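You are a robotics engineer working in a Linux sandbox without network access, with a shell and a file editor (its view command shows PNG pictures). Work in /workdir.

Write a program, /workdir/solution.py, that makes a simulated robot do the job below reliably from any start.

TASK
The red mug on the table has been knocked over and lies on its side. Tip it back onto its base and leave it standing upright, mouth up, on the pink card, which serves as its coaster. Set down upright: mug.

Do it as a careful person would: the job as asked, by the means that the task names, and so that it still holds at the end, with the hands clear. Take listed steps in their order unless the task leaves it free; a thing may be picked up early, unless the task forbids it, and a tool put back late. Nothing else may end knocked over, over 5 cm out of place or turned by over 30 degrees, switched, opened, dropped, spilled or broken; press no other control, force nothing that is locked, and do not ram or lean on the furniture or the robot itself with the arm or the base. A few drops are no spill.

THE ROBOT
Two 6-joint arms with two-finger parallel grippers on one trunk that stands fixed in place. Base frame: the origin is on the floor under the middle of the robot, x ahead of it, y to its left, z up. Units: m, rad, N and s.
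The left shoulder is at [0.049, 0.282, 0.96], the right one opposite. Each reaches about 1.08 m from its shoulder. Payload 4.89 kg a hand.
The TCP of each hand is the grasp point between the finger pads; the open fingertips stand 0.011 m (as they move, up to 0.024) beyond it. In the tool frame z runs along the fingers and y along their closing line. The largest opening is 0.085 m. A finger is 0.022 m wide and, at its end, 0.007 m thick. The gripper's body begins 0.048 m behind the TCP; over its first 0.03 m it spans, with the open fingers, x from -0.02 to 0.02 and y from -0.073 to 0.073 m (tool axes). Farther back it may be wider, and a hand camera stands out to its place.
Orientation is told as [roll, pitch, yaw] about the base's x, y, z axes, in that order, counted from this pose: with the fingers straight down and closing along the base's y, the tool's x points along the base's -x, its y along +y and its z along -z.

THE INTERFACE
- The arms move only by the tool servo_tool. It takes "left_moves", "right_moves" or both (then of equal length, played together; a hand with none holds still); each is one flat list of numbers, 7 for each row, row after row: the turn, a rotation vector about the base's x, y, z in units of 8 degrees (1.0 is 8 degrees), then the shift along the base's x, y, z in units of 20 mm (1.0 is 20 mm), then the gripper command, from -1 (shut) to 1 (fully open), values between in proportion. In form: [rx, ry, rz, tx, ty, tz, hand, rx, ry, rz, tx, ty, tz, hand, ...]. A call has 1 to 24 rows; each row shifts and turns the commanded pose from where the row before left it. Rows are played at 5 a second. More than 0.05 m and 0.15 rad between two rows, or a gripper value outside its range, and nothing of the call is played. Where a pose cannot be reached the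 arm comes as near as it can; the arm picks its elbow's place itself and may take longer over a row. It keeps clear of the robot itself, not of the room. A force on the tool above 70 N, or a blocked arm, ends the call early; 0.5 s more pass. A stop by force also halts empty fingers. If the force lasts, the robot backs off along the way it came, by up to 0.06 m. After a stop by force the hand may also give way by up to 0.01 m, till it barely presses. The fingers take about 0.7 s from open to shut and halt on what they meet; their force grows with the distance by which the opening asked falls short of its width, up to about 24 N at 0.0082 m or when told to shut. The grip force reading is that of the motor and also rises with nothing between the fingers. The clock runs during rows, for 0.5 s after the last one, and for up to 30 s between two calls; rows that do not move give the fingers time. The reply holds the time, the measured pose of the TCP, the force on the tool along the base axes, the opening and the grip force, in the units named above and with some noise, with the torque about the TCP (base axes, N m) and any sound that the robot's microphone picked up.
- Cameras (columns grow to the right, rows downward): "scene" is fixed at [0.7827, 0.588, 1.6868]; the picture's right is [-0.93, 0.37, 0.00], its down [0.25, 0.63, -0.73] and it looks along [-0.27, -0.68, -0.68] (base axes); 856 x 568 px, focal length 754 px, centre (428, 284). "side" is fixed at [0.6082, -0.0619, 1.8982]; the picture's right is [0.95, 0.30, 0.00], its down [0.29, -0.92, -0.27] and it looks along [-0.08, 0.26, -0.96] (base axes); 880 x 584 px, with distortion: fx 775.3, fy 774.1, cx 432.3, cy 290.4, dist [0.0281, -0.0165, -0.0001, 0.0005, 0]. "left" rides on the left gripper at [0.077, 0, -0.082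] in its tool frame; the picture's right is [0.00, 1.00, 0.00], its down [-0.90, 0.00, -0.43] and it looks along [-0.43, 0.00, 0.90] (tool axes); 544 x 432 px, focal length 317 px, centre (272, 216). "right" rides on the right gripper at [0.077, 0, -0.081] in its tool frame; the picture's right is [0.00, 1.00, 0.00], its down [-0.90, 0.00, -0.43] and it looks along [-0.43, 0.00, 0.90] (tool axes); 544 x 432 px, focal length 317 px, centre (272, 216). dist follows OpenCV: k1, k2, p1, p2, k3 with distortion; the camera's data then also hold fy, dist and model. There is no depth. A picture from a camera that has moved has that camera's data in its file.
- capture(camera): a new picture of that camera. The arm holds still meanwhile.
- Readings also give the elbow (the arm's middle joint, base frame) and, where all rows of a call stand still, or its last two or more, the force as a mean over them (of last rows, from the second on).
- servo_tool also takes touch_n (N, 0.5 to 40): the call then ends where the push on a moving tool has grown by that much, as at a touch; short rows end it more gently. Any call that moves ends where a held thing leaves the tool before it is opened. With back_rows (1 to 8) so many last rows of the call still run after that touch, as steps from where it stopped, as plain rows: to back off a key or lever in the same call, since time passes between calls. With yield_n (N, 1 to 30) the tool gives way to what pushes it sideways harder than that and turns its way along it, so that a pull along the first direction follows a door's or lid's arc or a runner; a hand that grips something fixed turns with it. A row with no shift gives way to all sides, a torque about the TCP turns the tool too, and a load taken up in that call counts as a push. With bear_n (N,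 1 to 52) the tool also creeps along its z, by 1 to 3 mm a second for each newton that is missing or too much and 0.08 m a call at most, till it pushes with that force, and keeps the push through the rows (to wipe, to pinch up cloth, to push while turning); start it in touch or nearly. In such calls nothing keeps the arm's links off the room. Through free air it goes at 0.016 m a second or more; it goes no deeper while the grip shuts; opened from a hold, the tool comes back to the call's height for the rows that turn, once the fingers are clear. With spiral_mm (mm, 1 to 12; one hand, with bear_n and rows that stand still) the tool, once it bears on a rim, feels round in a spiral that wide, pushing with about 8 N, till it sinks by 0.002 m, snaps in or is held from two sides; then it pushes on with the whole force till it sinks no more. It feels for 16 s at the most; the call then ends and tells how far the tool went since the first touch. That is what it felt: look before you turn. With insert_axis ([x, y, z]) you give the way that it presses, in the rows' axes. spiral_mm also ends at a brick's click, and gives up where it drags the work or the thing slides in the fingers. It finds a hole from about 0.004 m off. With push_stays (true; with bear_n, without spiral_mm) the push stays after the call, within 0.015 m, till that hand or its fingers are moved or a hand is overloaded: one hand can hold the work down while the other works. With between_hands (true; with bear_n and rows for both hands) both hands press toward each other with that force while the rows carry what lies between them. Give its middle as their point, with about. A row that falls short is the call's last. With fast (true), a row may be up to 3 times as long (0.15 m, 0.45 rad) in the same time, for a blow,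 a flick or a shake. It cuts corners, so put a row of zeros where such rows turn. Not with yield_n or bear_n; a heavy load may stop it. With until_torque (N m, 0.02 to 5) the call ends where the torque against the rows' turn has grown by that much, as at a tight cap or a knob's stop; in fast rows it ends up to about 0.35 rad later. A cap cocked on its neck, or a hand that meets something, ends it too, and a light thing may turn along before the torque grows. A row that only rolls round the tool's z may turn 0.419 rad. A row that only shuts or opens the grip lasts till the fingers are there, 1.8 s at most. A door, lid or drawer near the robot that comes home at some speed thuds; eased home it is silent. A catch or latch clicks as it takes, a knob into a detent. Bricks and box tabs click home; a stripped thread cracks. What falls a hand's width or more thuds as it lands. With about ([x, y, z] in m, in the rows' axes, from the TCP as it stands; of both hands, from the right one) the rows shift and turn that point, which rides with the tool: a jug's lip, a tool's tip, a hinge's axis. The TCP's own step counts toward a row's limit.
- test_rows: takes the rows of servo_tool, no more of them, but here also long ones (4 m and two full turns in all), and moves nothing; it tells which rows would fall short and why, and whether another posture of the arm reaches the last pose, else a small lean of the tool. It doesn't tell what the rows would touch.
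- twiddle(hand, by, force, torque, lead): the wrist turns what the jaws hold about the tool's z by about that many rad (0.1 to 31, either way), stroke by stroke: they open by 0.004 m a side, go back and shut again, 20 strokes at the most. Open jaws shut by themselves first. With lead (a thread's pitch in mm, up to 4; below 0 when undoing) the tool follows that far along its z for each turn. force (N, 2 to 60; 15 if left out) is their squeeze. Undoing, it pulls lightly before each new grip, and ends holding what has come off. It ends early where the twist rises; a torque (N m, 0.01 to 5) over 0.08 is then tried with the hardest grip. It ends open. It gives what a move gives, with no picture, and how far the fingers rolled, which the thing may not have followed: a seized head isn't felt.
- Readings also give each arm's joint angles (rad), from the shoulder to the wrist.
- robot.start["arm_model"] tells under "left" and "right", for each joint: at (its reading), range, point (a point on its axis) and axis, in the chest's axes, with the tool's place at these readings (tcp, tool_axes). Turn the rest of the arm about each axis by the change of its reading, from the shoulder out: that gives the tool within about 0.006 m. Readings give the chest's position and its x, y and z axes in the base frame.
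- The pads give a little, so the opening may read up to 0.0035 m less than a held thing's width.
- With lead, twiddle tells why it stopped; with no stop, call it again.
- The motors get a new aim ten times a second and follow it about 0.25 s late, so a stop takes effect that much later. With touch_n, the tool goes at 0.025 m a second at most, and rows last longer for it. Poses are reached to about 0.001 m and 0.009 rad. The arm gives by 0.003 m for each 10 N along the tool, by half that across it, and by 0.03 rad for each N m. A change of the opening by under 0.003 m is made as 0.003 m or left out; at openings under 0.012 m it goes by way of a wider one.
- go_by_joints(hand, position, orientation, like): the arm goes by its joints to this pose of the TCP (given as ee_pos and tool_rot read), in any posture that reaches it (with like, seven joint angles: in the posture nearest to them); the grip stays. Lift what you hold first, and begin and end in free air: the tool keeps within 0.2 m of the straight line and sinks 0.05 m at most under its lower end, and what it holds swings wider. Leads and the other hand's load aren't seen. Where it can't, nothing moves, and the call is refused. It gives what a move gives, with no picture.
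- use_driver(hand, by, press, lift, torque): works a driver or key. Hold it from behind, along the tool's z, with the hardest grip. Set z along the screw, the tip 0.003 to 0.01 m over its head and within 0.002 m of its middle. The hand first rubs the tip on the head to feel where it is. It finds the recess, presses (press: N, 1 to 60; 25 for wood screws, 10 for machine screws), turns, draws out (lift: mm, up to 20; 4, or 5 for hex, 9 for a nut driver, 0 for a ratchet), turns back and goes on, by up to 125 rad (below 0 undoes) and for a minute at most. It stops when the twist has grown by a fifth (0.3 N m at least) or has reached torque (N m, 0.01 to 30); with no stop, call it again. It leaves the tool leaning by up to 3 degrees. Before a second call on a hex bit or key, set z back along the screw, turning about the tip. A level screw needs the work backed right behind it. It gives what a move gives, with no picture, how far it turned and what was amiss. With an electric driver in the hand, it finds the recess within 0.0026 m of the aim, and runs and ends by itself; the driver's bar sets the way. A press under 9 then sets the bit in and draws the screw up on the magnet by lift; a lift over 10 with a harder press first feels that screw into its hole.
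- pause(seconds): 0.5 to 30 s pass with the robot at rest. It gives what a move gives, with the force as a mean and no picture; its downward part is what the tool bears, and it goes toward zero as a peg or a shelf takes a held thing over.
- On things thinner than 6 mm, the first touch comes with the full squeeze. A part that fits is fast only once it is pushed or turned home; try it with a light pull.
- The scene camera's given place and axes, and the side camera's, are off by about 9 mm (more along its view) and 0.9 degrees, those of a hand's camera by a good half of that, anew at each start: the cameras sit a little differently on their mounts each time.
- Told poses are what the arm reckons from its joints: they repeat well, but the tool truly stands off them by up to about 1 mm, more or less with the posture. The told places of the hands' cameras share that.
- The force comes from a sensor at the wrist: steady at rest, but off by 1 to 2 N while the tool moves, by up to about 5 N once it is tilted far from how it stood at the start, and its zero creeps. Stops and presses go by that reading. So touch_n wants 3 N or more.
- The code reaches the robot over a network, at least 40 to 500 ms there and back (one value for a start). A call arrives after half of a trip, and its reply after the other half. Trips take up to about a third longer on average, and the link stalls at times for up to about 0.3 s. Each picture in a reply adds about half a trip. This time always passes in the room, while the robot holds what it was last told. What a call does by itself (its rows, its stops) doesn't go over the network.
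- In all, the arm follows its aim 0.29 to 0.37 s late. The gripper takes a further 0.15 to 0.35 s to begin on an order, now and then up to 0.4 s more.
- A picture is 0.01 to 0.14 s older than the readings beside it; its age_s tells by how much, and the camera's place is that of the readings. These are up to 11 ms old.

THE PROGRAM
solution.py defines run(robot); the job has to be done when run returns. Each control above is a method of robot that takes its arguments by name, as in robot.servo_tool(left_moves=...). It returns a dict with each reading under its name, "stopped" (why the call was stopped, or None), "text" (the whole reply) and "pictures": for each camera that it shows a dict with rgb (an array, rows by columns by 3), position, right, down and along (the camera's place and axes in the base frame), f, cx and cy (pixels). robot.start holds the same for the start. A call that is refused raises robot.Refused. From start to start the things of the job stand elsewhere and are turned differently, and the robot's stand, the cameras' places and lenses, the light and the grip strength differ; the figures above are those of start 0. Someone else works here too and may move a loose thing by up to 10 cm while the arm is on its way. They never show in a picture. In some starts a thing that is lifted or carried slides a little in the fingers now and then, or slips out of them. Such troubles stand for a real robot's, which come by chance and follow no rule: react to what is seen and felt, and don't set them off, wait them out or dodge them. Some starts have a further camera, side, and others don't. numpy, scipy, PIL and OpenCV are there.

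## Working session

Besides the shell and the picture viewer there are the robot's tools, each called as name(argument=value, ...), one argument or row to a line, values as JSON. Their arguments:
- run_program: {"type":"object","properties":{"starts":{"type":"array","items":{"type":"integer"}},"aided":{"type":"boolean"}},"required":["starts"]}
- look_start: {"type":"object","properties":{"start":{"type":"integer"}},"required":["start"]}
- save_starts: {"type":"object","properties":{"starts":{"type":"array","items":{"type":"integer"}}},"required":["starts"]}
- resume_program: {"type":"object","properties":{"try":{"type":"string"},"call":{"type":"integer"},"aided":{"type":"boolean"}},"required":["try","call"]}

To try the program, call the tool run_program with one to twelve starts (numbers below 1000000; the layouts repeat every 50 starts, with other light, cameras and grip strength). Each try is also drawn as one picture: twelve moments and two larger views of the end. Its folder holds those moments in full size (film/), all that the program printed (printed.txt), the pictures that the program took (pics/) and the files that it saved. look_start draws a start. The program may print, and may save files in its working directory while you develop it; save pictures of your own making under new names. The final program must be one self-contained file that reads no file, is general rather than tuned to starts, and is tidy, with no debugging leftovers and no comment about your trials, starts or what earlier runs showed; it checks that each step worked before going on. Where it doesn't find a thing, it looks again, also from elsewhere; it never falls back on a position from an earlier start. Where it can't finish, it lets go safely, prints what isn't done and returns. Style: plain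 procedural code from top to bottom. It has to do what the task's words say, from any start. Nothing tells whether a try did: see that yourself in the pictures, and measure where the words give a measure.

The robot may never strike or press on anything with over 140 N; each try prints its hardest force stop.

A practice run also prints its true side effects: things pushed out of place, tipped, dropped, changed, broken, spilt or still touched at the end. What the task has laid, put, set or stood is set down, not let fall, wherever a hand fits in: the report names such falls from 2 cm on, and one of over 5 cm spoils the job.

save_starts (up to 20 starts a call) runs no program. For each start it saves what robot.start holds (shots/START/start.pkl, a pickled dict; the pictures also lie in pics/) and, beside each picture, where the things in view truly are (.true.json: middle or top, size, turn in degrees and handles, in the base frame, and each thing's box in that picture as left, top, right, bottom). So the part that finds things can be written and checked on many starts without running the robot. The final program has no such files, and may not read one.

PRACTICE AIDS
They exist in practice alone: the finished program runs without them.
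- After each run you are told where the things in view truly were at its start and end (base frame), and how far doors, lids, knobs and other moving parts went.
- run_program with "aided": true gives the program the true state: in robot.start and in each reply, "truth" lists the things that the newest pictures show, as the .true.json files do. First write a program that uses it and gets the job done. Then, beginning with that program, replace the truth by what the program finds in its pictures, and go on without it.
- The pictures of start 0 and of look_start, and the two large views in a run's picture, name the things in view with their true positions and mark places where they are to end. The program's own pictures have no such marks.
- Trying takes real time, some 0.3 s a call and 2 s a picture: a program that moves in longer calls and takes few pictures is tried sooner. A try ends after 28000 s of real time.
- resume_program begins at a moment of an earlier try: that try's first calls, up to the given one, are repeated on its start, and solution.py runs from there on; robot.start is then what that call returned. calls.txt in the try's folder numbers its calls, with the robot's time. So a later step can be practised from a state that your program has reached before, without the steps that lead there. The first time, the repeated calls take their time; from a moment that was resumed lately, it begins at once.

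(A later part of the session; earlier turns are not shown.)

```bash
cd /workdir; python3 - <<'E'
import pickle,re,numpy as np
np.set_printoptions(precision=2,suppress=True)
res=pickle.load(open('runs/004_start0/res.pkl','rb'))
for th,c,az,o,(q,span,w,k) in res:
    if c not in [(0.33,0.064),(0.48,0.149),(0.525,-0.078)]: continue
    t=o['text'].replace('left hand would fall short: ','').replace('(1 is at the shoulder)','')
    t=re.sub(r'; it does with.*','',t).replace('no clear posture reaches the last pose from here','NONE')
    print(c,az,np.degrees(q[0]).round().astype(int),span.round(2),k[0],t[:120])
E
```

```text
(0.33, 0.064) 20 [  65   30  134  179  159 -105] [0.32] [0.07 0.07 0.95] row 1, 4, 5 (row 1: joint 3 at its end ; short by 0.002 m and 1.326 rad; NONE
(0.33, 0.064) 40 [ 64  25 119 110 156 -54] [0.42] [ 0.12 -0.01  1.03] row 1, 3, 4, 5 (row 1: joint 3 at its end ; short by 0.002 m and 1.152 rad; another posture of the arm reaches the last 
(0.33, 0.064) 60 [ 61  31 103  79 144 -30] [0.51] [ 0.19 -0.08  1.05] row 1 (row 1: joint 3 at its end ; short by 0.002 m and 0.995 rad; another posture of the arm reaches the last pose)
(0.33, 0.064) 80 [ 56  37  91  64 131 -18] [0.57] [ 0.27 -0.12  1.06] row 1 (row 1: joint 3 at its end ; short by 0.002 m and 0.838 rad; another posture of the arm reaches the last pose)
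(0.33, 0.064) 100 [ 50  41  83  56 118 -11] [0.61] [ 0.34 -0.13  1.06] row 1, 2, 3 (row 1: joint 3 at its end ; short by 0.002 m and 0.628 rad; another posture of the arm reaches the last pos
(0.33, 0.064) 120 [ 44  43  78  52 105  -6] [0.63] [ 0.42 -0.11  1.07] row 1, 2, 3, 4 (row 1: joint 3 at its end ; short by 0.002 m and 0.454 rad; another posture of the arm reaches the last 
(0.33, 0.064) 140 [37 43 79 52 93 -1] [0.63] [ 0.48 -0.06  1.07] row 1, 2, 3, 4 (row 1: joint 3 at its end ; short by 0.002 m and 0.279 rad; another posture of the arm reaches the last 
(0.33, 0.064) 160 [30 40 83 54 81  3] [0.61] [0.51 0.   1.07] row 1, 2, 3, 4 (row 1: joint 3 at its end ; short by 0.003 m and 0.105 rad; another posture of the arm reaches the last 
(0.33, 0.064) 180 [23 36 92 59 69  8] [0.57] [0.52 0.08 1.07] row 3, 4 (row 3: joint 3 at its end ; short by 0.001 m and 0.646 rad; another posture of the arm reaches the last pose)
(0.33, 0.064) 200 [ 16  30 103  67  56  14] [0.51] [0.5  0.15 1.06] row 3, 4 (row 3: joint 3 at its end ; short by 0.001 m and 0.471 rad; another posture of the arm reaches the last pose)
(0.33, 0.064) 220 [  9  23 116  78  44  22] [0.44] [0.46 0.22 1.06] every row is in reach
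(0.33, 0.064) 240 [  4  14 131  95  33  35] [0.34] [0.38 0.27 1.05] every row is in reach
(0.33, 0.064) 260 [  0   9 148 131  22  62] [0.23] [0.28 0.29 1.02] every row is in reach
(0.33, 0.064) 280 [ -1  35 161 220  22 116] [0.14] [0.2  0.29 0.93] row 5 (row 5: the arm would meet the robot's body; short by 0.089 m and 0.0 rad; NONE
(0.33, 0.064) 300 [  9  53 160 272  43 157] [0.15] [0.17 0.27 0.89] row 4, 5 (row 4: the arm would meet the robot's body; short by 0.018 m and 0.0 rad; NONE
(0.33, 0.064) 320 [ 30  51 156 276  81 177] [0.17] [0.13 0.23 0.88] row 5 (row 5: joint 4, 6 at its end ; short by 0.013 m and 0.017 rad; another posture of the arm reaches the last pose)
(0.33, 0.064) 340 [  50   45  148  260  118 -169] [0.23] [0.09 0.17 0.88] row 3, 4, 5 (row 3: joint 6 at its end ; short by 0.002 m and 0.593 rad; another posture of the arm reaches the last pos
(0.48, 0.149) 20 [  40   41  132  227  145 -149] [0.33] [0.22 0.11 0.89] row 1 (row 1: joint 3 at its end ; short by 0.002 m and 1.326 rad; another posture of the arm reaches the last pose)
(0.48, 0.149) 40 [  43   34  126  178  159 -109] [0.37] [0.24 0.07 0.94] row 1, 3, 4, 5 (row 1: joint 3 at its end ; short by 0.002 m and 1.152 rad; NONE
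(0.48, 0.149) 60 [ 43  30 111 109 156 -56] [0.46] [0.3  0.01 1.03] row 1 (row 1: joint 3 at its end ; short by 0.002 m and 0.995 rad; another posture of the arm reaches the last pose)
(0.48, 0.149) 80 [ 40  36  94  76 144 -31] [0.56] [ 0.4  -0.04  1.05] row 1 (row 1: joint 3 at its end ; short by 0.002 m and 0.838 rad; another posture of the arm reaches the last pose)
(0.48, 0.149) 100 [ 36  42  80  60 131 -18] [0.62] [ 0.48 -0.05  1.06] row 1, 2, 3 (row 1: joint 3 at its end ; short by 0.002 m and 0.628 rad; another posture of the arm reaches the last pos
(0.48, 0.149) 120 [ 30  47  71  51 118 -11] [0.67] [ 0.56 -0.03  1.06] row 1, 2, 3, 4 (row 1: joint 3 at its end ; short by 0.002 m and 0.454 rad; another posture of the arm reaches the last 
(0.48, 0.149) 140 [ 24  50  66  46 105  -5] [0.69] [0.62 0.02 1.07] row 1, 2, 3, 4 (row 1: joint 3 at its end ; short by 0.002 m and 0.279 rad; another posture of the arm reaches the last 
(0.48, 0.149) 160 [18 50 66 46 92 -1] [0.68] [0.66 0.08 1.07] row 1, 2, 3, 4 (row 1: joint 3 at its end ; short by 0.003 m and 0.105 rad; another posture of the arm reaches the last 
(0.48, 0.149) 180 [12 47 72 49 79  4] [0.66] [0.67 0.16 1.07] row 3, 4 (row 3: joint 3 at its end ; short by 0.001 m and 0.646 rad; another posture of the arm reaches the last pose)
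(0.48, 0.149) 200 [ 5 42 81 55 66  9] [0.62] [0.66 0.23 1.07] row 3, 4 (row 3: joint 3 at its end ; short by 0.001 m and 0.471 rad; another posture of the arm reaches the last pose)
(0.48, 0.149) 220 [-1 35 94 64 54 16] [0.56] [0.61 0.29 1.06] every row is in reach
(0.48, 0.149) 240 [ -7  27 108  77  41  25] [0.48] [0.54 0.34 1.06] every row is in reach
(0.48, 0.149) 260 [-11  19 125 100  29  42] [0.38] [0.45 0.36 1.04] every row is in reach
(0.48, 0.149) 280 [-13  19 143 153  20  80] [0.26] [0.34 0.35 0.99] every row is in reach
(0.48, 0.149) 300 [-12  38 150 228  27 134] [0.22] [0.29 0.33 0.91] every row is in reach
(0.48, 0.149) 320 [ -2  45 150 259  51 163] [0.21] [0.26 0.29 0.88] every row is in reach
(0.48, 0.149) 340 [ 15  45 148 262  85 178] [0.23] [0.23 0.24 0.88] row 3, 4, 5 (row 3: joint 6 at its end ; short by 0.002 m and 0.593 rad; another posture of the arm reaches the last pos
(0.525, -0.078) 20 [  54   49   98  184  155 -130] [0.54] [ 0.26 -0.09  0.91] row 1, 4, 5 (row 1: joint 3 at its end ; short by 0.002 m and 1.326 rad; NONE
(0.525, -0.078) 40 [ 55  46  86 119 159 -76] [0.6] [ 0.29 -0.14  1.  ] row 1, 3, 4, 5 (row 1: joint 3 at its end ; short by 0.002 m and 1.152 rad; NONE
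(0.525, -0.078) 60 [ 53  54  61  67 150 -39] [0.7] [ 0.37 -0.22  1.05] row 1 (row 1: joint 3 at its end ; short by 0.002 m and 0.995 rad; another posture of the arm reaches the last pose)
(0.525, -0.078) 80 [ 50  67  32  39 136 -22] [0.78] [ 0.45 -0.26  1.06] row 1 (row 1: joint 3 at its end ; short by 0.002 m and 0.838 rad; another posture of the arm reaches the last pose)
(0.525, -0.078) 100 [ 46  83   0  16 121 -13] [0.84] [ 0.54 -0.27  1.06] row 1, 2, 3, 4, 5 (row 1: joint 3 at its end ; short by 0.002 m and 0.628 rad; NONE
(0.525, -0.078) 120 [ 42  83   0  14 107  -6] [0.87] [ 0.61 -0.25  1.07] row 1, 2, 3, 4, 5 (row 1: joint 3 at its end ; short by 0.002 m and 0.454 rad; NONE)
(0.525, -0.078) 140 [37 83  0 13 93 -1] [0.87] [ 0.67 -0.2   1.07] row 1, 2, 3, 4, 5 (row 1: joint 3 at its end ; short by 0.002 m and 0.279 rad; NONE)
(0.525, -0.078) 160 [32 83  0 13 79  4] [0.85] [ 0.71 -0.14  1.07] row 1, 2, 3, 4, 5 (row 1: joint 3 at its end ; short by 0.003 m and 0.105 rad; NONE
(0.525, -0.078) 180 [27 76 13 22 65 10] [0.81] [ 0.72 -0.06  1.07] row 3, 4 (row 3: joint 3 at its end ; short by 0.001 m and 0.646 rad; another posture of the arm reaches the last pose)
(0.525, -0.078) 200 [22 60 47 43 51 17] [0.75] [0.7  0.02 1.06] row 3, 4 (row 3: joint 3 at its end ; short by 0.001 m and 0.471 rad; another posture of the arm reaches the last pose)
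(0.525, -0.078) 220 [18 48 71 63 37 29] [0.67] [0.65 0.09 1.06] every row is in reach
(0.525, -0.078) 240 [16 39 94 98 24 53] [0.56] [0.56 0.14 1.03] every row is in reach
(0.525, -0.078) 260 [ 15  39 111 164  21 104] [0.46] [0.47 0.17 0.95] every row is in reach
(0.525, -0.078) 280 [ 17  44 116 212  33 147] [0.43] [0.43 0.16 0.89] every row is in reach
(0.525, -0.078) 300 [ 24  45 120 231  56 166] [0.41] [0.37 0.14 0.88] every row is in reach
(0.525, -0.078) 320 [ 33  45 120 235  84 178] [0.41] [0.32 0.09 0.88] row 4, 5 (row 4: joint 6 at its end ; short by 0.013 m and 0.035 rad; another posture of the arm reaches the last pose)
(0.525, -0.078) 340 [  43   47  115  230  112 -172] [0.44] [0.28 0.02 0.88] row 3, 4, 5 (row 3: joint 6 at its end ; short by 0.002 m and 0.593 rad; another posture of the arm reaches the last pos
```

```bash
mkdir -p /workdir/src; cd /workdir; cat > src/a_head.py <<'E'
"""Stand the fallen red mug upright on the pink card.

The hand cameras find the mug, the card and the clutter. One hand takes the mug round its body,
turns it upright low over the table and sets it on the card by touch. The result is then looked
at again, and the same steps are repeated from whatever state the mug is in until it is right.
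"""
import itertools

import cv2
import numpy as np
from scipy import ndimage
from scipy.optimize import least_squares
from scipy.spatial.transform import Rotation

HANDS = ("left", "right")
UP = np.array([0.0, 0.0, 1.0])
FINGERS_DOWN = np.diag([-1.0, 1.0, -1.0])
OPEN, SHUT = 1.0, -1.0

# The mug's frame: origin in the middle of its body, z towards the mouth, x towards the handle.
MUG_RADIUS, MUG_HEIGHT = 0.039, 0.095
HANDLE = np.array([[0.043, 0, 0.029], [0.057, 0, 0.029], [0.067, 0, 0.021], [0.071, 0, 0.008],
                   [0.067, 0, -0.007], [0.057, 0, -0.019], [0.043, 0, -0.028]])
HANDLE_DIP = np.radians(27)  # a lying mug rolls until its handle rests on the table
CARD_SIZE = np.array([0.127, 0.076])


# ---------------------------------------------------------------- geometry

def unit(v):
    return v / np.maximum(np.linalg.norm(v, axis=-1, keepdims=True), 1e-9)


def dot(a, b):
    return np.sum(a * b, axis=-1)


def turn(vector):
    return Rotation.from_rotvec(vector).as_matrix()


def level(angle):
    """Horizontal unit vector(s) at that heading."""
    return np.stack([np.cos(angle), np.sin(angle), np.zeros_like(angle)], -1)


def frame(axes, origin):
    pose = np.zeros(np.shape(origin)[:-1] + (4, 4))
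    pose[..., :3, :3], pose[..., :3, 3], pose[..., 3, 3] = axes, origin, 1.0
    return pose


def frame_xz(x, z, origin):
    return frame(np.stack([x, np.cross(z, x), z], -1), origin)


def shifted(pose, offset):
    return frame(pose[..., :3, :3], pose[..., :3, 3] + offset)


def placed(pose, points):
    """Points given in the frame(s) of pose, in the base frame."""
    return points @ np.swapaxes(pose[..., :3, :3], -1, -2) + pose[..., None, :3, 3]


def difference(a, b):
    """Turn (rotation vector) and shift that lead from pose(s) a to pose(s) b."""
    spin = Rotation.from_matrix(b[..., :3, :3] @ np.swapaxes(a[..., :3, :3], -1, -2)).as_rotvec()
    return spin, b[..., :3, 3] - a[..., :3, 3]


def lying_pose(centre, heading, side):
    """A mug with its mouth towards heading and its handle to the left (side 1) or right (-1)."""
    axis = level(heading)
    handle = side * np.cos(HANDLE_DIP) * np.cross(UP, axis) - np.sin(HANDLE_DIP) * UP
    return frame_xz(handle, axis, centre)


def standing_pose(centre, heading, mouth=1):
    """A mug with its handle towards heading and its mouth up (1) or down (-1)."""
    return frame_xz(level(heading), mouth * UP, centre)


def underside(mug):
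    """How far the lowest point of the mug lies below its middle."""
    rise = np.abs(mug[..., 2, 2])
    body = rise * MUG_HEIGHT / 2 + MUG_RADIUS * np.sqrt(np.maximum(1 - rise ** 2, 0))
    return np.maximum(body, 0.005 - (mug[..., 2, :3] @ HANDLE.T).min(-1))

E
cat > src/b_arm.py <<'E'

# ---------------------------------------------------------------- the arms

def arm_geometry(start, hand):
    model = start["arm_model"][hand]
    point = np.array(model["point"]) + start["chest position"]
    tcp = np.array(model["tcp"]) + start["chest position"]
    axis = np.array(model["axis"])
    return {"base": point[0], "side": 1.0 if hand == "left" else -1.0,
            "offset": dot(point[5] - point[0], axis[1]),
            "upper": np.linalg.norm(np.cross(point[3] - point[1], axis[1])),
            "fore": np.linalg.norm(np.cross(point[4] - point[3], axis[1])),
            "link": abs(dot(point[6] - point[5], axis[5])),
            "tool": abs(dot(tcp - point[5], axis[6])),
            "range": np.delete(np.array(model["range"]), 2, axis=0)}


def solve_arm(arm, poses):
    """Elbow-up joint angles for tool poses, the reach to spare, and the places of the wrist's three housings."""
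    x, y, z = (poses[..., :3, k] for k in range(3))
    wrist = poses[..., :3, 3] - arm["tool"] * z
    away = wrist - arm["base"]
    pan = np.arctan2(away[..., 1], away[..., 0])
    pan = pan - np.arcsin(np.clip(arm["offset"] / np.hypot(away[..., 0], away[..., 1]), -1, 1))
    out, left = level(pan), level(pan + np.pi / 2)
    link = unit(np.cross(z, left))
    knuckle = wrist - arm["link"] * link
    ahead, above = dot(knuckle - arm["base"], out), knuckle[..., 2] - arm["base"][2]
    upper, fore, span = arm["upper"], arm["fore"], np.hypot(ahead, above)
    bend = np.arccos(np.clip((span ** 2 - upper ** 2 - fore ** 2) / (2 * upper * fore), -1, 1))
    lean = np.arctan2(ahead, above) - np.arctan2(fore * np.sin(bend), upper + fore * np.cos(bend))
    joints = np.stack([-arm["side"] * pan, lean, bend, lean + bend + np.arctan2(link[..., 2], dot(link, out)),
                       np.arccos(np.clip(-arm["side"] * dot(z, left), -1, 1)),
                       arm["side"] * np.arctan2(-dot(y, link), -dot(x, link))], -1)
    return joints, upper + fore - span, np.stack([wrist, knuckle, knuckle - arm["offset"] * left], -2)


def tool_poses(arm, joints):
    """The inverse of solve_arm, for rows of joint angles."""
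    pan, lean, bend, pitch, swing, roll = joints.T[..., None]
    out, left = level(-arm["side"] * pan[:, 0]), level(-arm["side"] * pan[:, 0] + np.pi / 2)
    link = np.cos(pitch - lean - bend) * out + np.sin(pitch - lean - bend) * UP
    z = np.sin(swing) * np.cross(left, link) - arm["side"] * np.cos(swing) * left
    x = -np.cos(roll) * link + arm["side"] * np.sin(roll) * np.cross(z, link)
    knuckle = (arm["base"] + arm["offset"] * left + arm["upper"] * (np.sin(lean) * out + np.cos(lean) * UP)
               + arm["fore"] * (np.sin(lean + bend) * out + np.cos(lean + bend) * UP))
    return frame_xz(x, z, knuckle + arm["link"] * link + arm["tool"] * z)


def posture_margin(arm, poses):
    """Room (m) left to the arm's reach, joint ends, wrist singularity and own body; below 0 it is unusable."""
    joints, spare, housings = solve_arm(arm, poses)
    low, high = (arm["range"] + [0.07, -0.07]).T
    low[4], high[4] = 0.3, 2.5
    to_ends = 0.1 * np.minimum(joints - low, high - joints).min(-1)
    to_shoulder = np.linalg.norm(housings[..., :2, :2] - arm["base"][:2], axis=-1).min(-1) - 0.2
    to_trunk = np.maximum(housings[..., 0] - 0.25, housings[..., 2] - arm["base"][2] - 0.05).min(-1)
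    return np.min([spare - 0.008, to_ends, to_shoulder, to_trunk], axis=0)


def joint_line(arm, start, end, count=30):
    """Tool poses on the straight line in joint space."""
    first, last = solve_arm(arm, np.array([start, end]))[0]
    poses = tool_poses(arm, np.linspace(first, last, count))
    poses[0], poses[-1] = start, end
    return poses


# ---------------------------------------------------------------- moving

def tool_pose(job, hand):
    reading = job["reading"]
    axes = Rotation.from_euler("xyz", reading[hand + "_tool_rot"]).as_matrix() @ FINGERS_DOWN
    return frame(axes, np.array(reading[hand + "_ee_pos"]))


def make_rows(poses, grip, step, angle):
    """Servo rows along the poses that start and stop gently, at most step (m) and angle (rad) long."""
    spins, shifts = difference(poses[:-1], poses[1:])
    effort = np.maximum(np.linalg.norm(shifts, axis=1) / step, np.linalg.norm(spins, axis=1) / angle)
    marks = np.r_[0, np.cumsum(effort + 1e-6)]
    rows = []
    calls = int(marks[-1] / 20) + 1
    count = int(marks[-1] / calls + 1) + (2 if marks[-1] > 1 else 0)
    speed = np.minimum(np.minimum(np.arange(count), np.arange(count)[::-1]) + 1, 3)
    progress = np.r_[0, np.cumsum(speed)] / speed.sum()
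    for call in range(calls):
        where = np.interp((call + progress) / calls * marks[-1], marks, np.arange(len(poses)))
        index = np.minimum(where.astype(int), len(poses) - 2)
        part = (where - index)[:, None]
        aims = frame(turn(spins[index] * part) @ poses[index, :3, :3], poses[index, :3, 3] + shifts[index] * part)
        spin, shift = difference(aims[:-1], aims[1:])
        rows.append(np.c_[spin / np.radians(8), shift / 0.02, np.full(count, grip)].ravel().tolist())
    return rows


def follow(job, hand, poses, grip, step=0.035, angle=0.12, **options):
    """Lead the tool from where it is through the poses. True if it got there without being stopped."""
    poses = np.array([tool_pose(job, hand), *poses])
    for rows in make_rows(poses, grip, step, angle):
        job["reading"] = job["robot"].servo_tool(**{hand + "_moves": rows}, **options)
        if job["reading"]["stopped"]:
            print(f"{hand} hand: {job['reading']['stopped']}")
            return False
    spin, shift = difference(tool_pose(job, hand), poses[-1])
    return np.linalg.norm(shift) < 0.008 and np.linalg.norm(spin) < 0.05


def set_grip(job, hand, grip):
    """Open or shut the fingers, wait for them and return the opening."""
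    job["reading"] = job["robot"].servo_tool(**{hand + "_moves": [0, 0, 0, 0, 0, 0, grip] * 3})
    return job["reading"][hand + "_gripper_width"]


def holds_mug(job, hand):
    width, force = job["reading"][hand + "_gripper_width"], job["reading"][hand + "_grasp_force"]
    return 2 * MUG_RADIUS - 0.008 < width < 2 * MUG_RADIUS + 0.004 and force > 5


def travel(job, hand, goal):
    """Bring the empty hand to a pose, keeping it well over the table except straight above both ends."""
    arm, safe = job["arms"][hand], job["table"] + 0.2
    here = tool_pose(job, hand)
    first, last = (shifted(pose, UP * max(safe - pose[2, 3], 0)) for pose in (here, goal))
    poses = joint_line(arm, first, last)
    poses[:, 2, 3] = np.maximum(poses[:, 2, 3], safe)
    return follow(job, hand, [*poses, goal], OPEN)


def viewing_pose(job, hand, eye, target):
    """The tool pose that puts the hand's camera at eye with the target in the open part of its picture."""
    along = unit(target - eye)
    right = unit(np.array([0.0, 1.0, 0.0]) - along[1] * along)
    along = turn(-0.1 * right) @ along
    return frame_xz(right, along, eye) @ np.linalg.inv(job["mounts"][hand])

E
cat > src/d_plan.py <<'E'

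# ---------------------------------------------------------------- planning

# The open hand as balls in the tool frame: x, y, z, radius.
HAND_BALLS = np.array([[x, y, 0.013, 0.0] for x in (-0.011, 0.011) for y in (-0.05, 0.05)]
                      + [[0, y, -0.06, 0.022] for y in (-0.055, 0.055)]
                      + [[0, 0, -0.09, 0.042], [0, 0, -0.14, 0.045], [0, 0, -0.19, 0.045], [0.086, 0, -0.1, 0.032]])
HOUSING_RADIUS = 0.07
MUG_POINTS = np.vstack([HANDLE] + [MUG_RADIUS * level(np.arange(12) * np.pi / 6) + UP * end * MUG_HEIGHT
                                   for end in (-0.5, 0.0, 0.5)])
CARRY_HEIGHTS = (0.05, 0.07)


def hand_margin(job, hand, poses):
    """Least room (m) of the arm at each pose: to its own limits, to the table and to what lies on it."""
    arm = job["arms"][hand]
    balls, housings = placed(poses, HAND_BALLS[:, :3]), solve_arm(arm, poses)[2]
    wanted = np.where(HAND_BALLS[:, 3] > 0, HAND_BALLS[:, 3] + 0.012, 0.004)
    fingers = balls[..., 2] - wanted - ground(job, balls, np.digitize(HAND_BALLS[:, 3], [0.01, 0.04]))
    fingers[..., :4] *= 10
    wrist = housings[..., 2] - HOUSING_RADIUS - 0.02 - ground(job, housings, 3)
    return np.min([posture_margin(arm, poses), fingers.min(-1), wrist.min(-1)], axis=0)


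def way_out(pose, distance):
    """The pose that far up and back, reached without any shift along the fingers' closing line."""
    closing, fingers = pose[..., :3, 1], pose[..., :3, 2]
    return shifted(pose, distance * unit(UP - closing[..., 2:] * closing - 0.3 * fingers))


def grips():
    """Ways to take the mug across its body, clear of the handle: tool poses in the mug's frame, and their slants."""
    poses, slants = [], []
    for slant, around, camera in itertools.product(np.radians([-45, -30, -15, 0, 10, 15, 20, 25, 30, 37, 45, 60, 90]),
                                                   np.radians([-136, -131, -126, 126, 131, 136, 180]), (1, -1)):
        fingers = -np.cos(slant) * level(around) - np.sin(slant) * UP
        across = camera * (np.cos(slant) * UP - np.sin(slant) * level(around))
        poses.append(frame_xz(across, fingers, UP * np.sign(slant) * (MUG_HEIGHT / 2 - 0.025)))
        slants.append(slant)
    return np.array(poses), np.array(slants)


def working_margin(job, hand, poses):
    """The margin at gripping poses and on the way out of them."""
    return np.minimum(hand_margin(job, hand, poses), hand_margin(job, hand, way_out(poses, 0.07)))


def carry_path(job, hand, mug, goal, grip, heights=CARRY_HEIGHTS):
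    """Tool poses that carry the held mug low over the table, round the clutter, to above its goal; or None."""
    arm = job["arms"][hand]
    first, last = solve_arm(arm, np.array([mug @ grip, goal @ grip]))[0]
    t = np.linspace(0, 1, 36)[:, None]
    chord = goal[:3, 3] - mug[:3, 3]
    for height, bulge, lead in itertools.product(heights, (0, 0.05, -0.05, 0.1, -0.1, 0.16, -0.16), (1, 2, 0.5)):
        share = np.c_[np.repeat(t ** lead, 5, axis=1), 1 - (1 - t) ** lead]
        mugs = tool_poses(arm, first + share * (last - first)) @ np.linalg.inv(grip)
        mugs[:, :3, 3] = mug[:3, 3] + t * chord + bulge * np.sin(np.pi * t) * unit(np.cross(UP, chord))
        mugs[:, 2, 3] = job["table"] + height + underside(mugs)
        points = placed(mugs, MUG_POINTS)
        if ((points[..., 2] - ground(job, points, 1)).min() > 0.01 and over_table(job, mugs[3:-3, :3, 3]).all()
                and hand_margin(job, hand, mugs @ grip).min() > 0):
            return mugs @ grip, height + 0.05 * abs(bulge)
    return None


def plan_move(job, mug, goals, goal_costs):
    """The best hand, grip and goal by which the mug can be taken to one of the goals; None if there is none."""
    poses, slants = grips()
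    options = []
    for hand in HANDS:
        at_mug = working_margin(job, hand, mug @ poses)
        for k in np.flatnonzero(at_mug > 0):
            at_goal = working_margin(job, hand, goals @ poses[k])
            joints = solve_arm(job["arms"][hand], np.concatenate([[mug], goals]) @ poses[k])[0]
            costs = (goal_costs + 0.1 * np.abs(joints[1:] - joints[0]).max(1) + max(0.5 - abs(slants[k]), 0)
                     - 20 * min(at_mug[k], 0.015) - 15 * np.minimum(at_goal, 0.03))
            options += [(costs[g], hand, k, g) for g in np.flatnonzero(at_goal > 0)]
    best = None
    for cost, hand, k, g in sorted(options)[:120]:
        if best and cost + 10 * CARRY_HEIGHTS[0] >= best["cost"]:
            break
        found = carry_path(job, hand, mug, goals[g], poses[k])
        if found and (best is None or cost + 10 * found[1] < best["cost"]):
            best = {"cost": cost + 10 * found[1], "hand": hand, "grip": poses[k], "goal": goals[g]}
    return best


def card_goals(job, card):
    """The mug standing in the middle of the card with its handle any way round, dearer where that is cramped."""
    centre = np.r_[card[:2, 3], job["table"] + MUG_HEIGHT / 2]
    goals = np.array([standing_pose(centre, heading) for heading in np.radians(np.arange(0.0, 360.0, 10.0))])
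    handles = placed(goals, HANDLE)
    return goals, 2.0 * (ground(job, handles, 1) > handles[..., 2]).any(1)

E
cat > src/dev_aided.py <<'E'
import pickle
LOG=[]
def ground(job,pts,k): return np.full(pts.shape[:-1],job['table'])
def over_table(job,p): return np.ones(len(p),bool)
def true_mug(r):
    m=[t for t in r['truth'] if t['name']=='mug'][0]
    c=np.array(m['centre']); h=np.array(m['handles'][0])
    if m['tilt']>60:
        x=level(np.radians(m['yaw'])); x=x*np.cos(HANDLE_DIP)-UP*np.sin(HANDLE_DIP)
        a=level(np.radians(m['yaw']+90)); a=a*np.sign(dot(h-c,a))
        return frame_xz(x,a,c-x*0.019)
    x=level(np.radians(m['yaw']))
    return frame_xz(x,UP,c-x*0.019)
def true_card(r):
    return frame(np.eye(3),np.array([t for t in r['truth'] if t['name']=='job card' and 'top' in t][0]['top']))
def snap(job,tag,cams):
    for c in cams:
        r={**job['reading'],**job['robot'].capture(camera=c)}; LOG.append((tag,c,r))
    pickle.dump(LOG,open('log.pkl','wb'))
    return r
def say(job,tag,hand):
    r=job['reading']; m=[t for t in r['truth'] if t['name']=='mug']; s=''
    if m:
        m=m[0]; T=np.linalg.inv(tool_pose(job,hand)); s=f"{m['centre']} y{m['yaw']} t{m['tilt']} in hand {(placed(T,np.array([m['centre'],m['handles'][0]]))*1000).round().astype(int).tolist()}"
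    print(tag,r['time_s'],r[hand+'_gripper_width'],r[hand+'_grasp_force'],r[hand+'_contact_force'],s,[k+str(v) for k,v in r.items() if 'reach' in k or 'sound' in k or 'hear' in k])
def run(robot):
    r=robot.start
    job={'robot':robot,'reading':r,'arms':{h:arm_geometry(r,h) for h in HANDS},'table':0.82,'mounts':{}}
    for h in HANDS:
        p=r['pictures'][h]; job['mounts'][h]=np.linalg.inv(tool_pose(job,h))@frame_xz(unit(p['right']-dot(p['right'],p['along'])*p['along']),unit(p['along']),p['position'])
    LOG.append(('start',None,r))
    mug,card=true_mug(r),true_card(r)
    for attempt in range(3):
        for name,t in (('card',card),('mug',mug)):
            for h in HANDS:
                eye=t[:3,3]*[1,1,0]+[-0.12,0.2*job['arms'][h]['side'],job['table']+0.4]; eye[0]=max(eye[0],0.33)
                if not travel(job,h,viewing_pose(job,h,eye,t[:3,3])): print('short',h,name)
            r=snap(job,'look_'+name,HANDS)
        mug,card=true_mug(r),true_card(r)
        plan=plan_move(job,mug,*card_goals(job,card))
        if plan is None: print('no plan'); return
        hand,grip,goal=plan['hand'],plan['grip'],plan['goal']; other=HANDS[hand=='left']
        print(hand,np.degrees(np.arcsin(-grip[2,2])).round(),np.degrees(solve_arm(job['arms'][hand],np.array([mug@grip,goal@grip]))[0]).round().tolist())
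        travel(job,other,viewing_pose(job,other,np.array([0.45,0.42*job['arms'][other]['side'],1.25]),card[:3,3]))
        if not travel(job,hand,way_out(mug@grip,0.08)): print('short pre')
        r=snap(job,'pre',[hand]); say(job,'pre',hand)
        m2=true_mug(r)
        if np.abs(m2-mug).max()>0.02: print('moved'); mug=m2; continue
        follow(job,hand,[mug@grip],OPEN,step=0.01,touch_n=6)
        set_grip(job,hand,SHUT); say(job,'shut',hand); snap(job,'shut',[hand])
        P=carry_path(job,hand,mug,goal,grip)[0]
        ok=follow(job,hand,P[:1],SHUT,step=0.012); say(job,'lift',hand)
        for part in (P[1:12],P[12:24],P[24:]):
            if ok: ok=follow(job,hand,part,SHUT,step=0.025,angle=0.1); say(job,'carry',hand)
        if ok:
            r=snap(job,'over',[hand,other])
            c2=true_card(r)
            if np.abs(c2-card).max()>0.003: print('card moved',c2[:3,3]-card[:3,3]); goal=shifted(goal,c2[:3,3]-card[:3,3]); card=c2; ok=follow(job,hand,[shifted(goal@grip,UP*0.05)],SHUT)
        if ok:
            follow(job,hand,[shifted(goal@grip,UP*0.012)],SHUT,step=0.012)
            follow(job,hand,[shifted(goal@grip,-UP*0.01)],SHUT,step=0.003,touch_n=4); say(job,'touch',hand)
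        set_grip(job,hand,OPEN); say(job,'open',hand)
        follow(job,hand,[way_out(tool_pose(job,hand),0.09)],OPEN,step=0.015)
        r=snap(job,'away',[hand,other]); say(job,'away',hand)
        mug,card=true_mug(r),true_card(r)
        print('off by',(mug[:2,3]-card[:2,3]).round(3))
        if ok:
            t=card[:3,3]
            for h in (hand,other):
                eye=t*[1,1,0]+[-0.12,0.2*job['arms'][h]['side'],job['table']+0.4]; eye[0]=max(eye[0],0.33)
                if not travel(job,h,viewing_pose(job,h,eye,t)): print('short',h)
            snap(job,'end',HANDS)
            return
E
cat src/a_head.py src/b_arm.py src/d_plan.py src/dev_aided.py > solution.py
cat > t_plan.py <<'E'
import pickle,json,time,numpy as np
exec(open('solution.py').read())
np.set_printoptions(precision=3,suppress=True,linewidth=200)
for s in range(20):
    r=pickle.load(open(f'shots/{s}/start.pkl','rb')); r['truth']=json.load(open(f'shots/{s}/pics/000_scene.true.json'))['things']
    job={'reading':r,'arms':{h:arm_geometry(r,h) for h in HANDS},'table':0.82}
    if s==0:
        for h in HANDS:
            q=np.random.rand(50,6)*[1,1,1,1,1,4]+[-.5,0,.5,1,1,-2]
            print(np.abs(solve_arm(job['arms'][h],tool_poses(job['arms'][h],q))[0]-q).max())
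    mug,card=true_mug(r),true_card(r); t=time.time()
    p=plan_move(job,mug,*card_goals(job,card))
    if p is None: print(s,None); continue
    g=p['grip']; a=job['arms'][p['hand']]
    print(s,f'{time.time()-t:.2f}s',p['hand'],np.degrees([np.arcsin(-g[2,2]),np.arctan2(-g[1,2],-g[0,2])]).round(),np.degrees(solve_arm(a,np.array([mug@g,p['goal']@g]))[0]).round().astype(int).tolist(),working_margin(job,p['hand'],np.array([mug@g,p['goal']@g])),carry_path(job,p['hand'],mug,p['goal'],g)[1])
E
python3 t_plan.py
```

```text
2.220446049250313e-15
1.3322676295501878e-15
0 0.05s left [  20. -136.] [[8, 62, 38, 88, 65, -161], [32, 46, 73, 53, 122, -13]] [0.014 0.038] 0.05
1 0.06s left [  30. -131.] [[13, 63, 35, 77, 64, -158], [44, 51, 59, 56, 121, -21]] [0.018 0.038] 0.05
2 0.07s left [  30. -126.] [[10, 60, 40, 75, 70, -160], [54, 32, 94, 74, 126, -24]] [0.018 0.031] 0.05
3 0.05s left [  25. -131.] [[11, 63, 34, 80, 67, -159], [35, 40, 82, 62, 122, -17]] [0.017 0.037] 0.05
4 0.06s left [  30. -126.] [[10, 60, 40, 75, 70, -160], [50, 42, 76, 64, 121, -20]] [0.018 0.039] 0.05
5 0.06s left [  30. -131.] [[13, 63, 35, 77, 64, -158], [48, 47, 67, 62, 126, -25]] [0.018 0.03 ] 0.05
6 0.06s left [  25. -131.] [[11, 63, 34, 80, 67, -159], [47, 46, 70, 55, 120, -16]] [0.017 0.04 ] 0.05
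7 0.06s left [  25. -131.] [[11, 63, 34, 80, 67, -159], [23, 49, 66, 55, 124, -18]] [0.017 0.034] 0.05
8 0.07s left [  30. -126.] [[10, 60, 40, 75, 70, -160], [25, 49, 63, 60, 125, -24]] [0.018 0.032] 0.05
9 0.04s left [  15. -136.] [[13, 63, 37, 95, 66, -154], [14, 60, 48, 37, 53, 12]] [0.028 0.039] 0.05
10 0.05s left [  25. -131.] [[11, 63, 34, 80, 67, -159], [42, 38, 85, 64, 125, -19]] [0.017 0.032] 0.05
11 0.06s left [  25. -131.] [[11, 63, 34, 80, 67, -159], [26, 47, 68, 55, 121, -16]] [0.017 0.039] 0.05
12 0.05s left [  15. -136.] [[13, 63, 37, 95, 66, -154], [2, 61, 48, 40, 46, 15]] [0.028 0.039] 0.05
13 0.06s left [  25. -131.] [[11, 63, 34, 80, 67, -159], [44, 43, 77, 60, 123, -18]] [0.017 0.035] 0.05
14 0.06s left [  25. -131.] [[11, 63, 34, 80, 67, -159], [42, 56, 53, 49, 125, -19]] [0.017 0.033] 0.05
15 0.05s left [  25. -136.] [[15, 67, 29, 82, 62, -156], [43, 52, 60, 51, 120, -16]] [0.012 0.041] 0.05
16 0.07s left [  30. -126.] [[10, 60, 40, 75, 70, -160], [38, 43, 74, 63, 122, -22]] [0.018 0.036] 0.05
17 0.05s left [  15. -136.] [[13, 63, 37, 95, 66, -154], [23, 60, 49, 37, 122, -10]] [0.028 0.037] 0.05
18 0.06s left [  25. -131.] [[11, 63, 34, 80, 67, -159], [32, 49, 66, 55, 125, -19]] [0.017 0.033] 0.05
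19 0.05s left [  20. -136.] [[8, 62, 38, 88, 65, -161], [21, 57, 52, 46, 48, 19]] [0.014 0.047] 0.05
```

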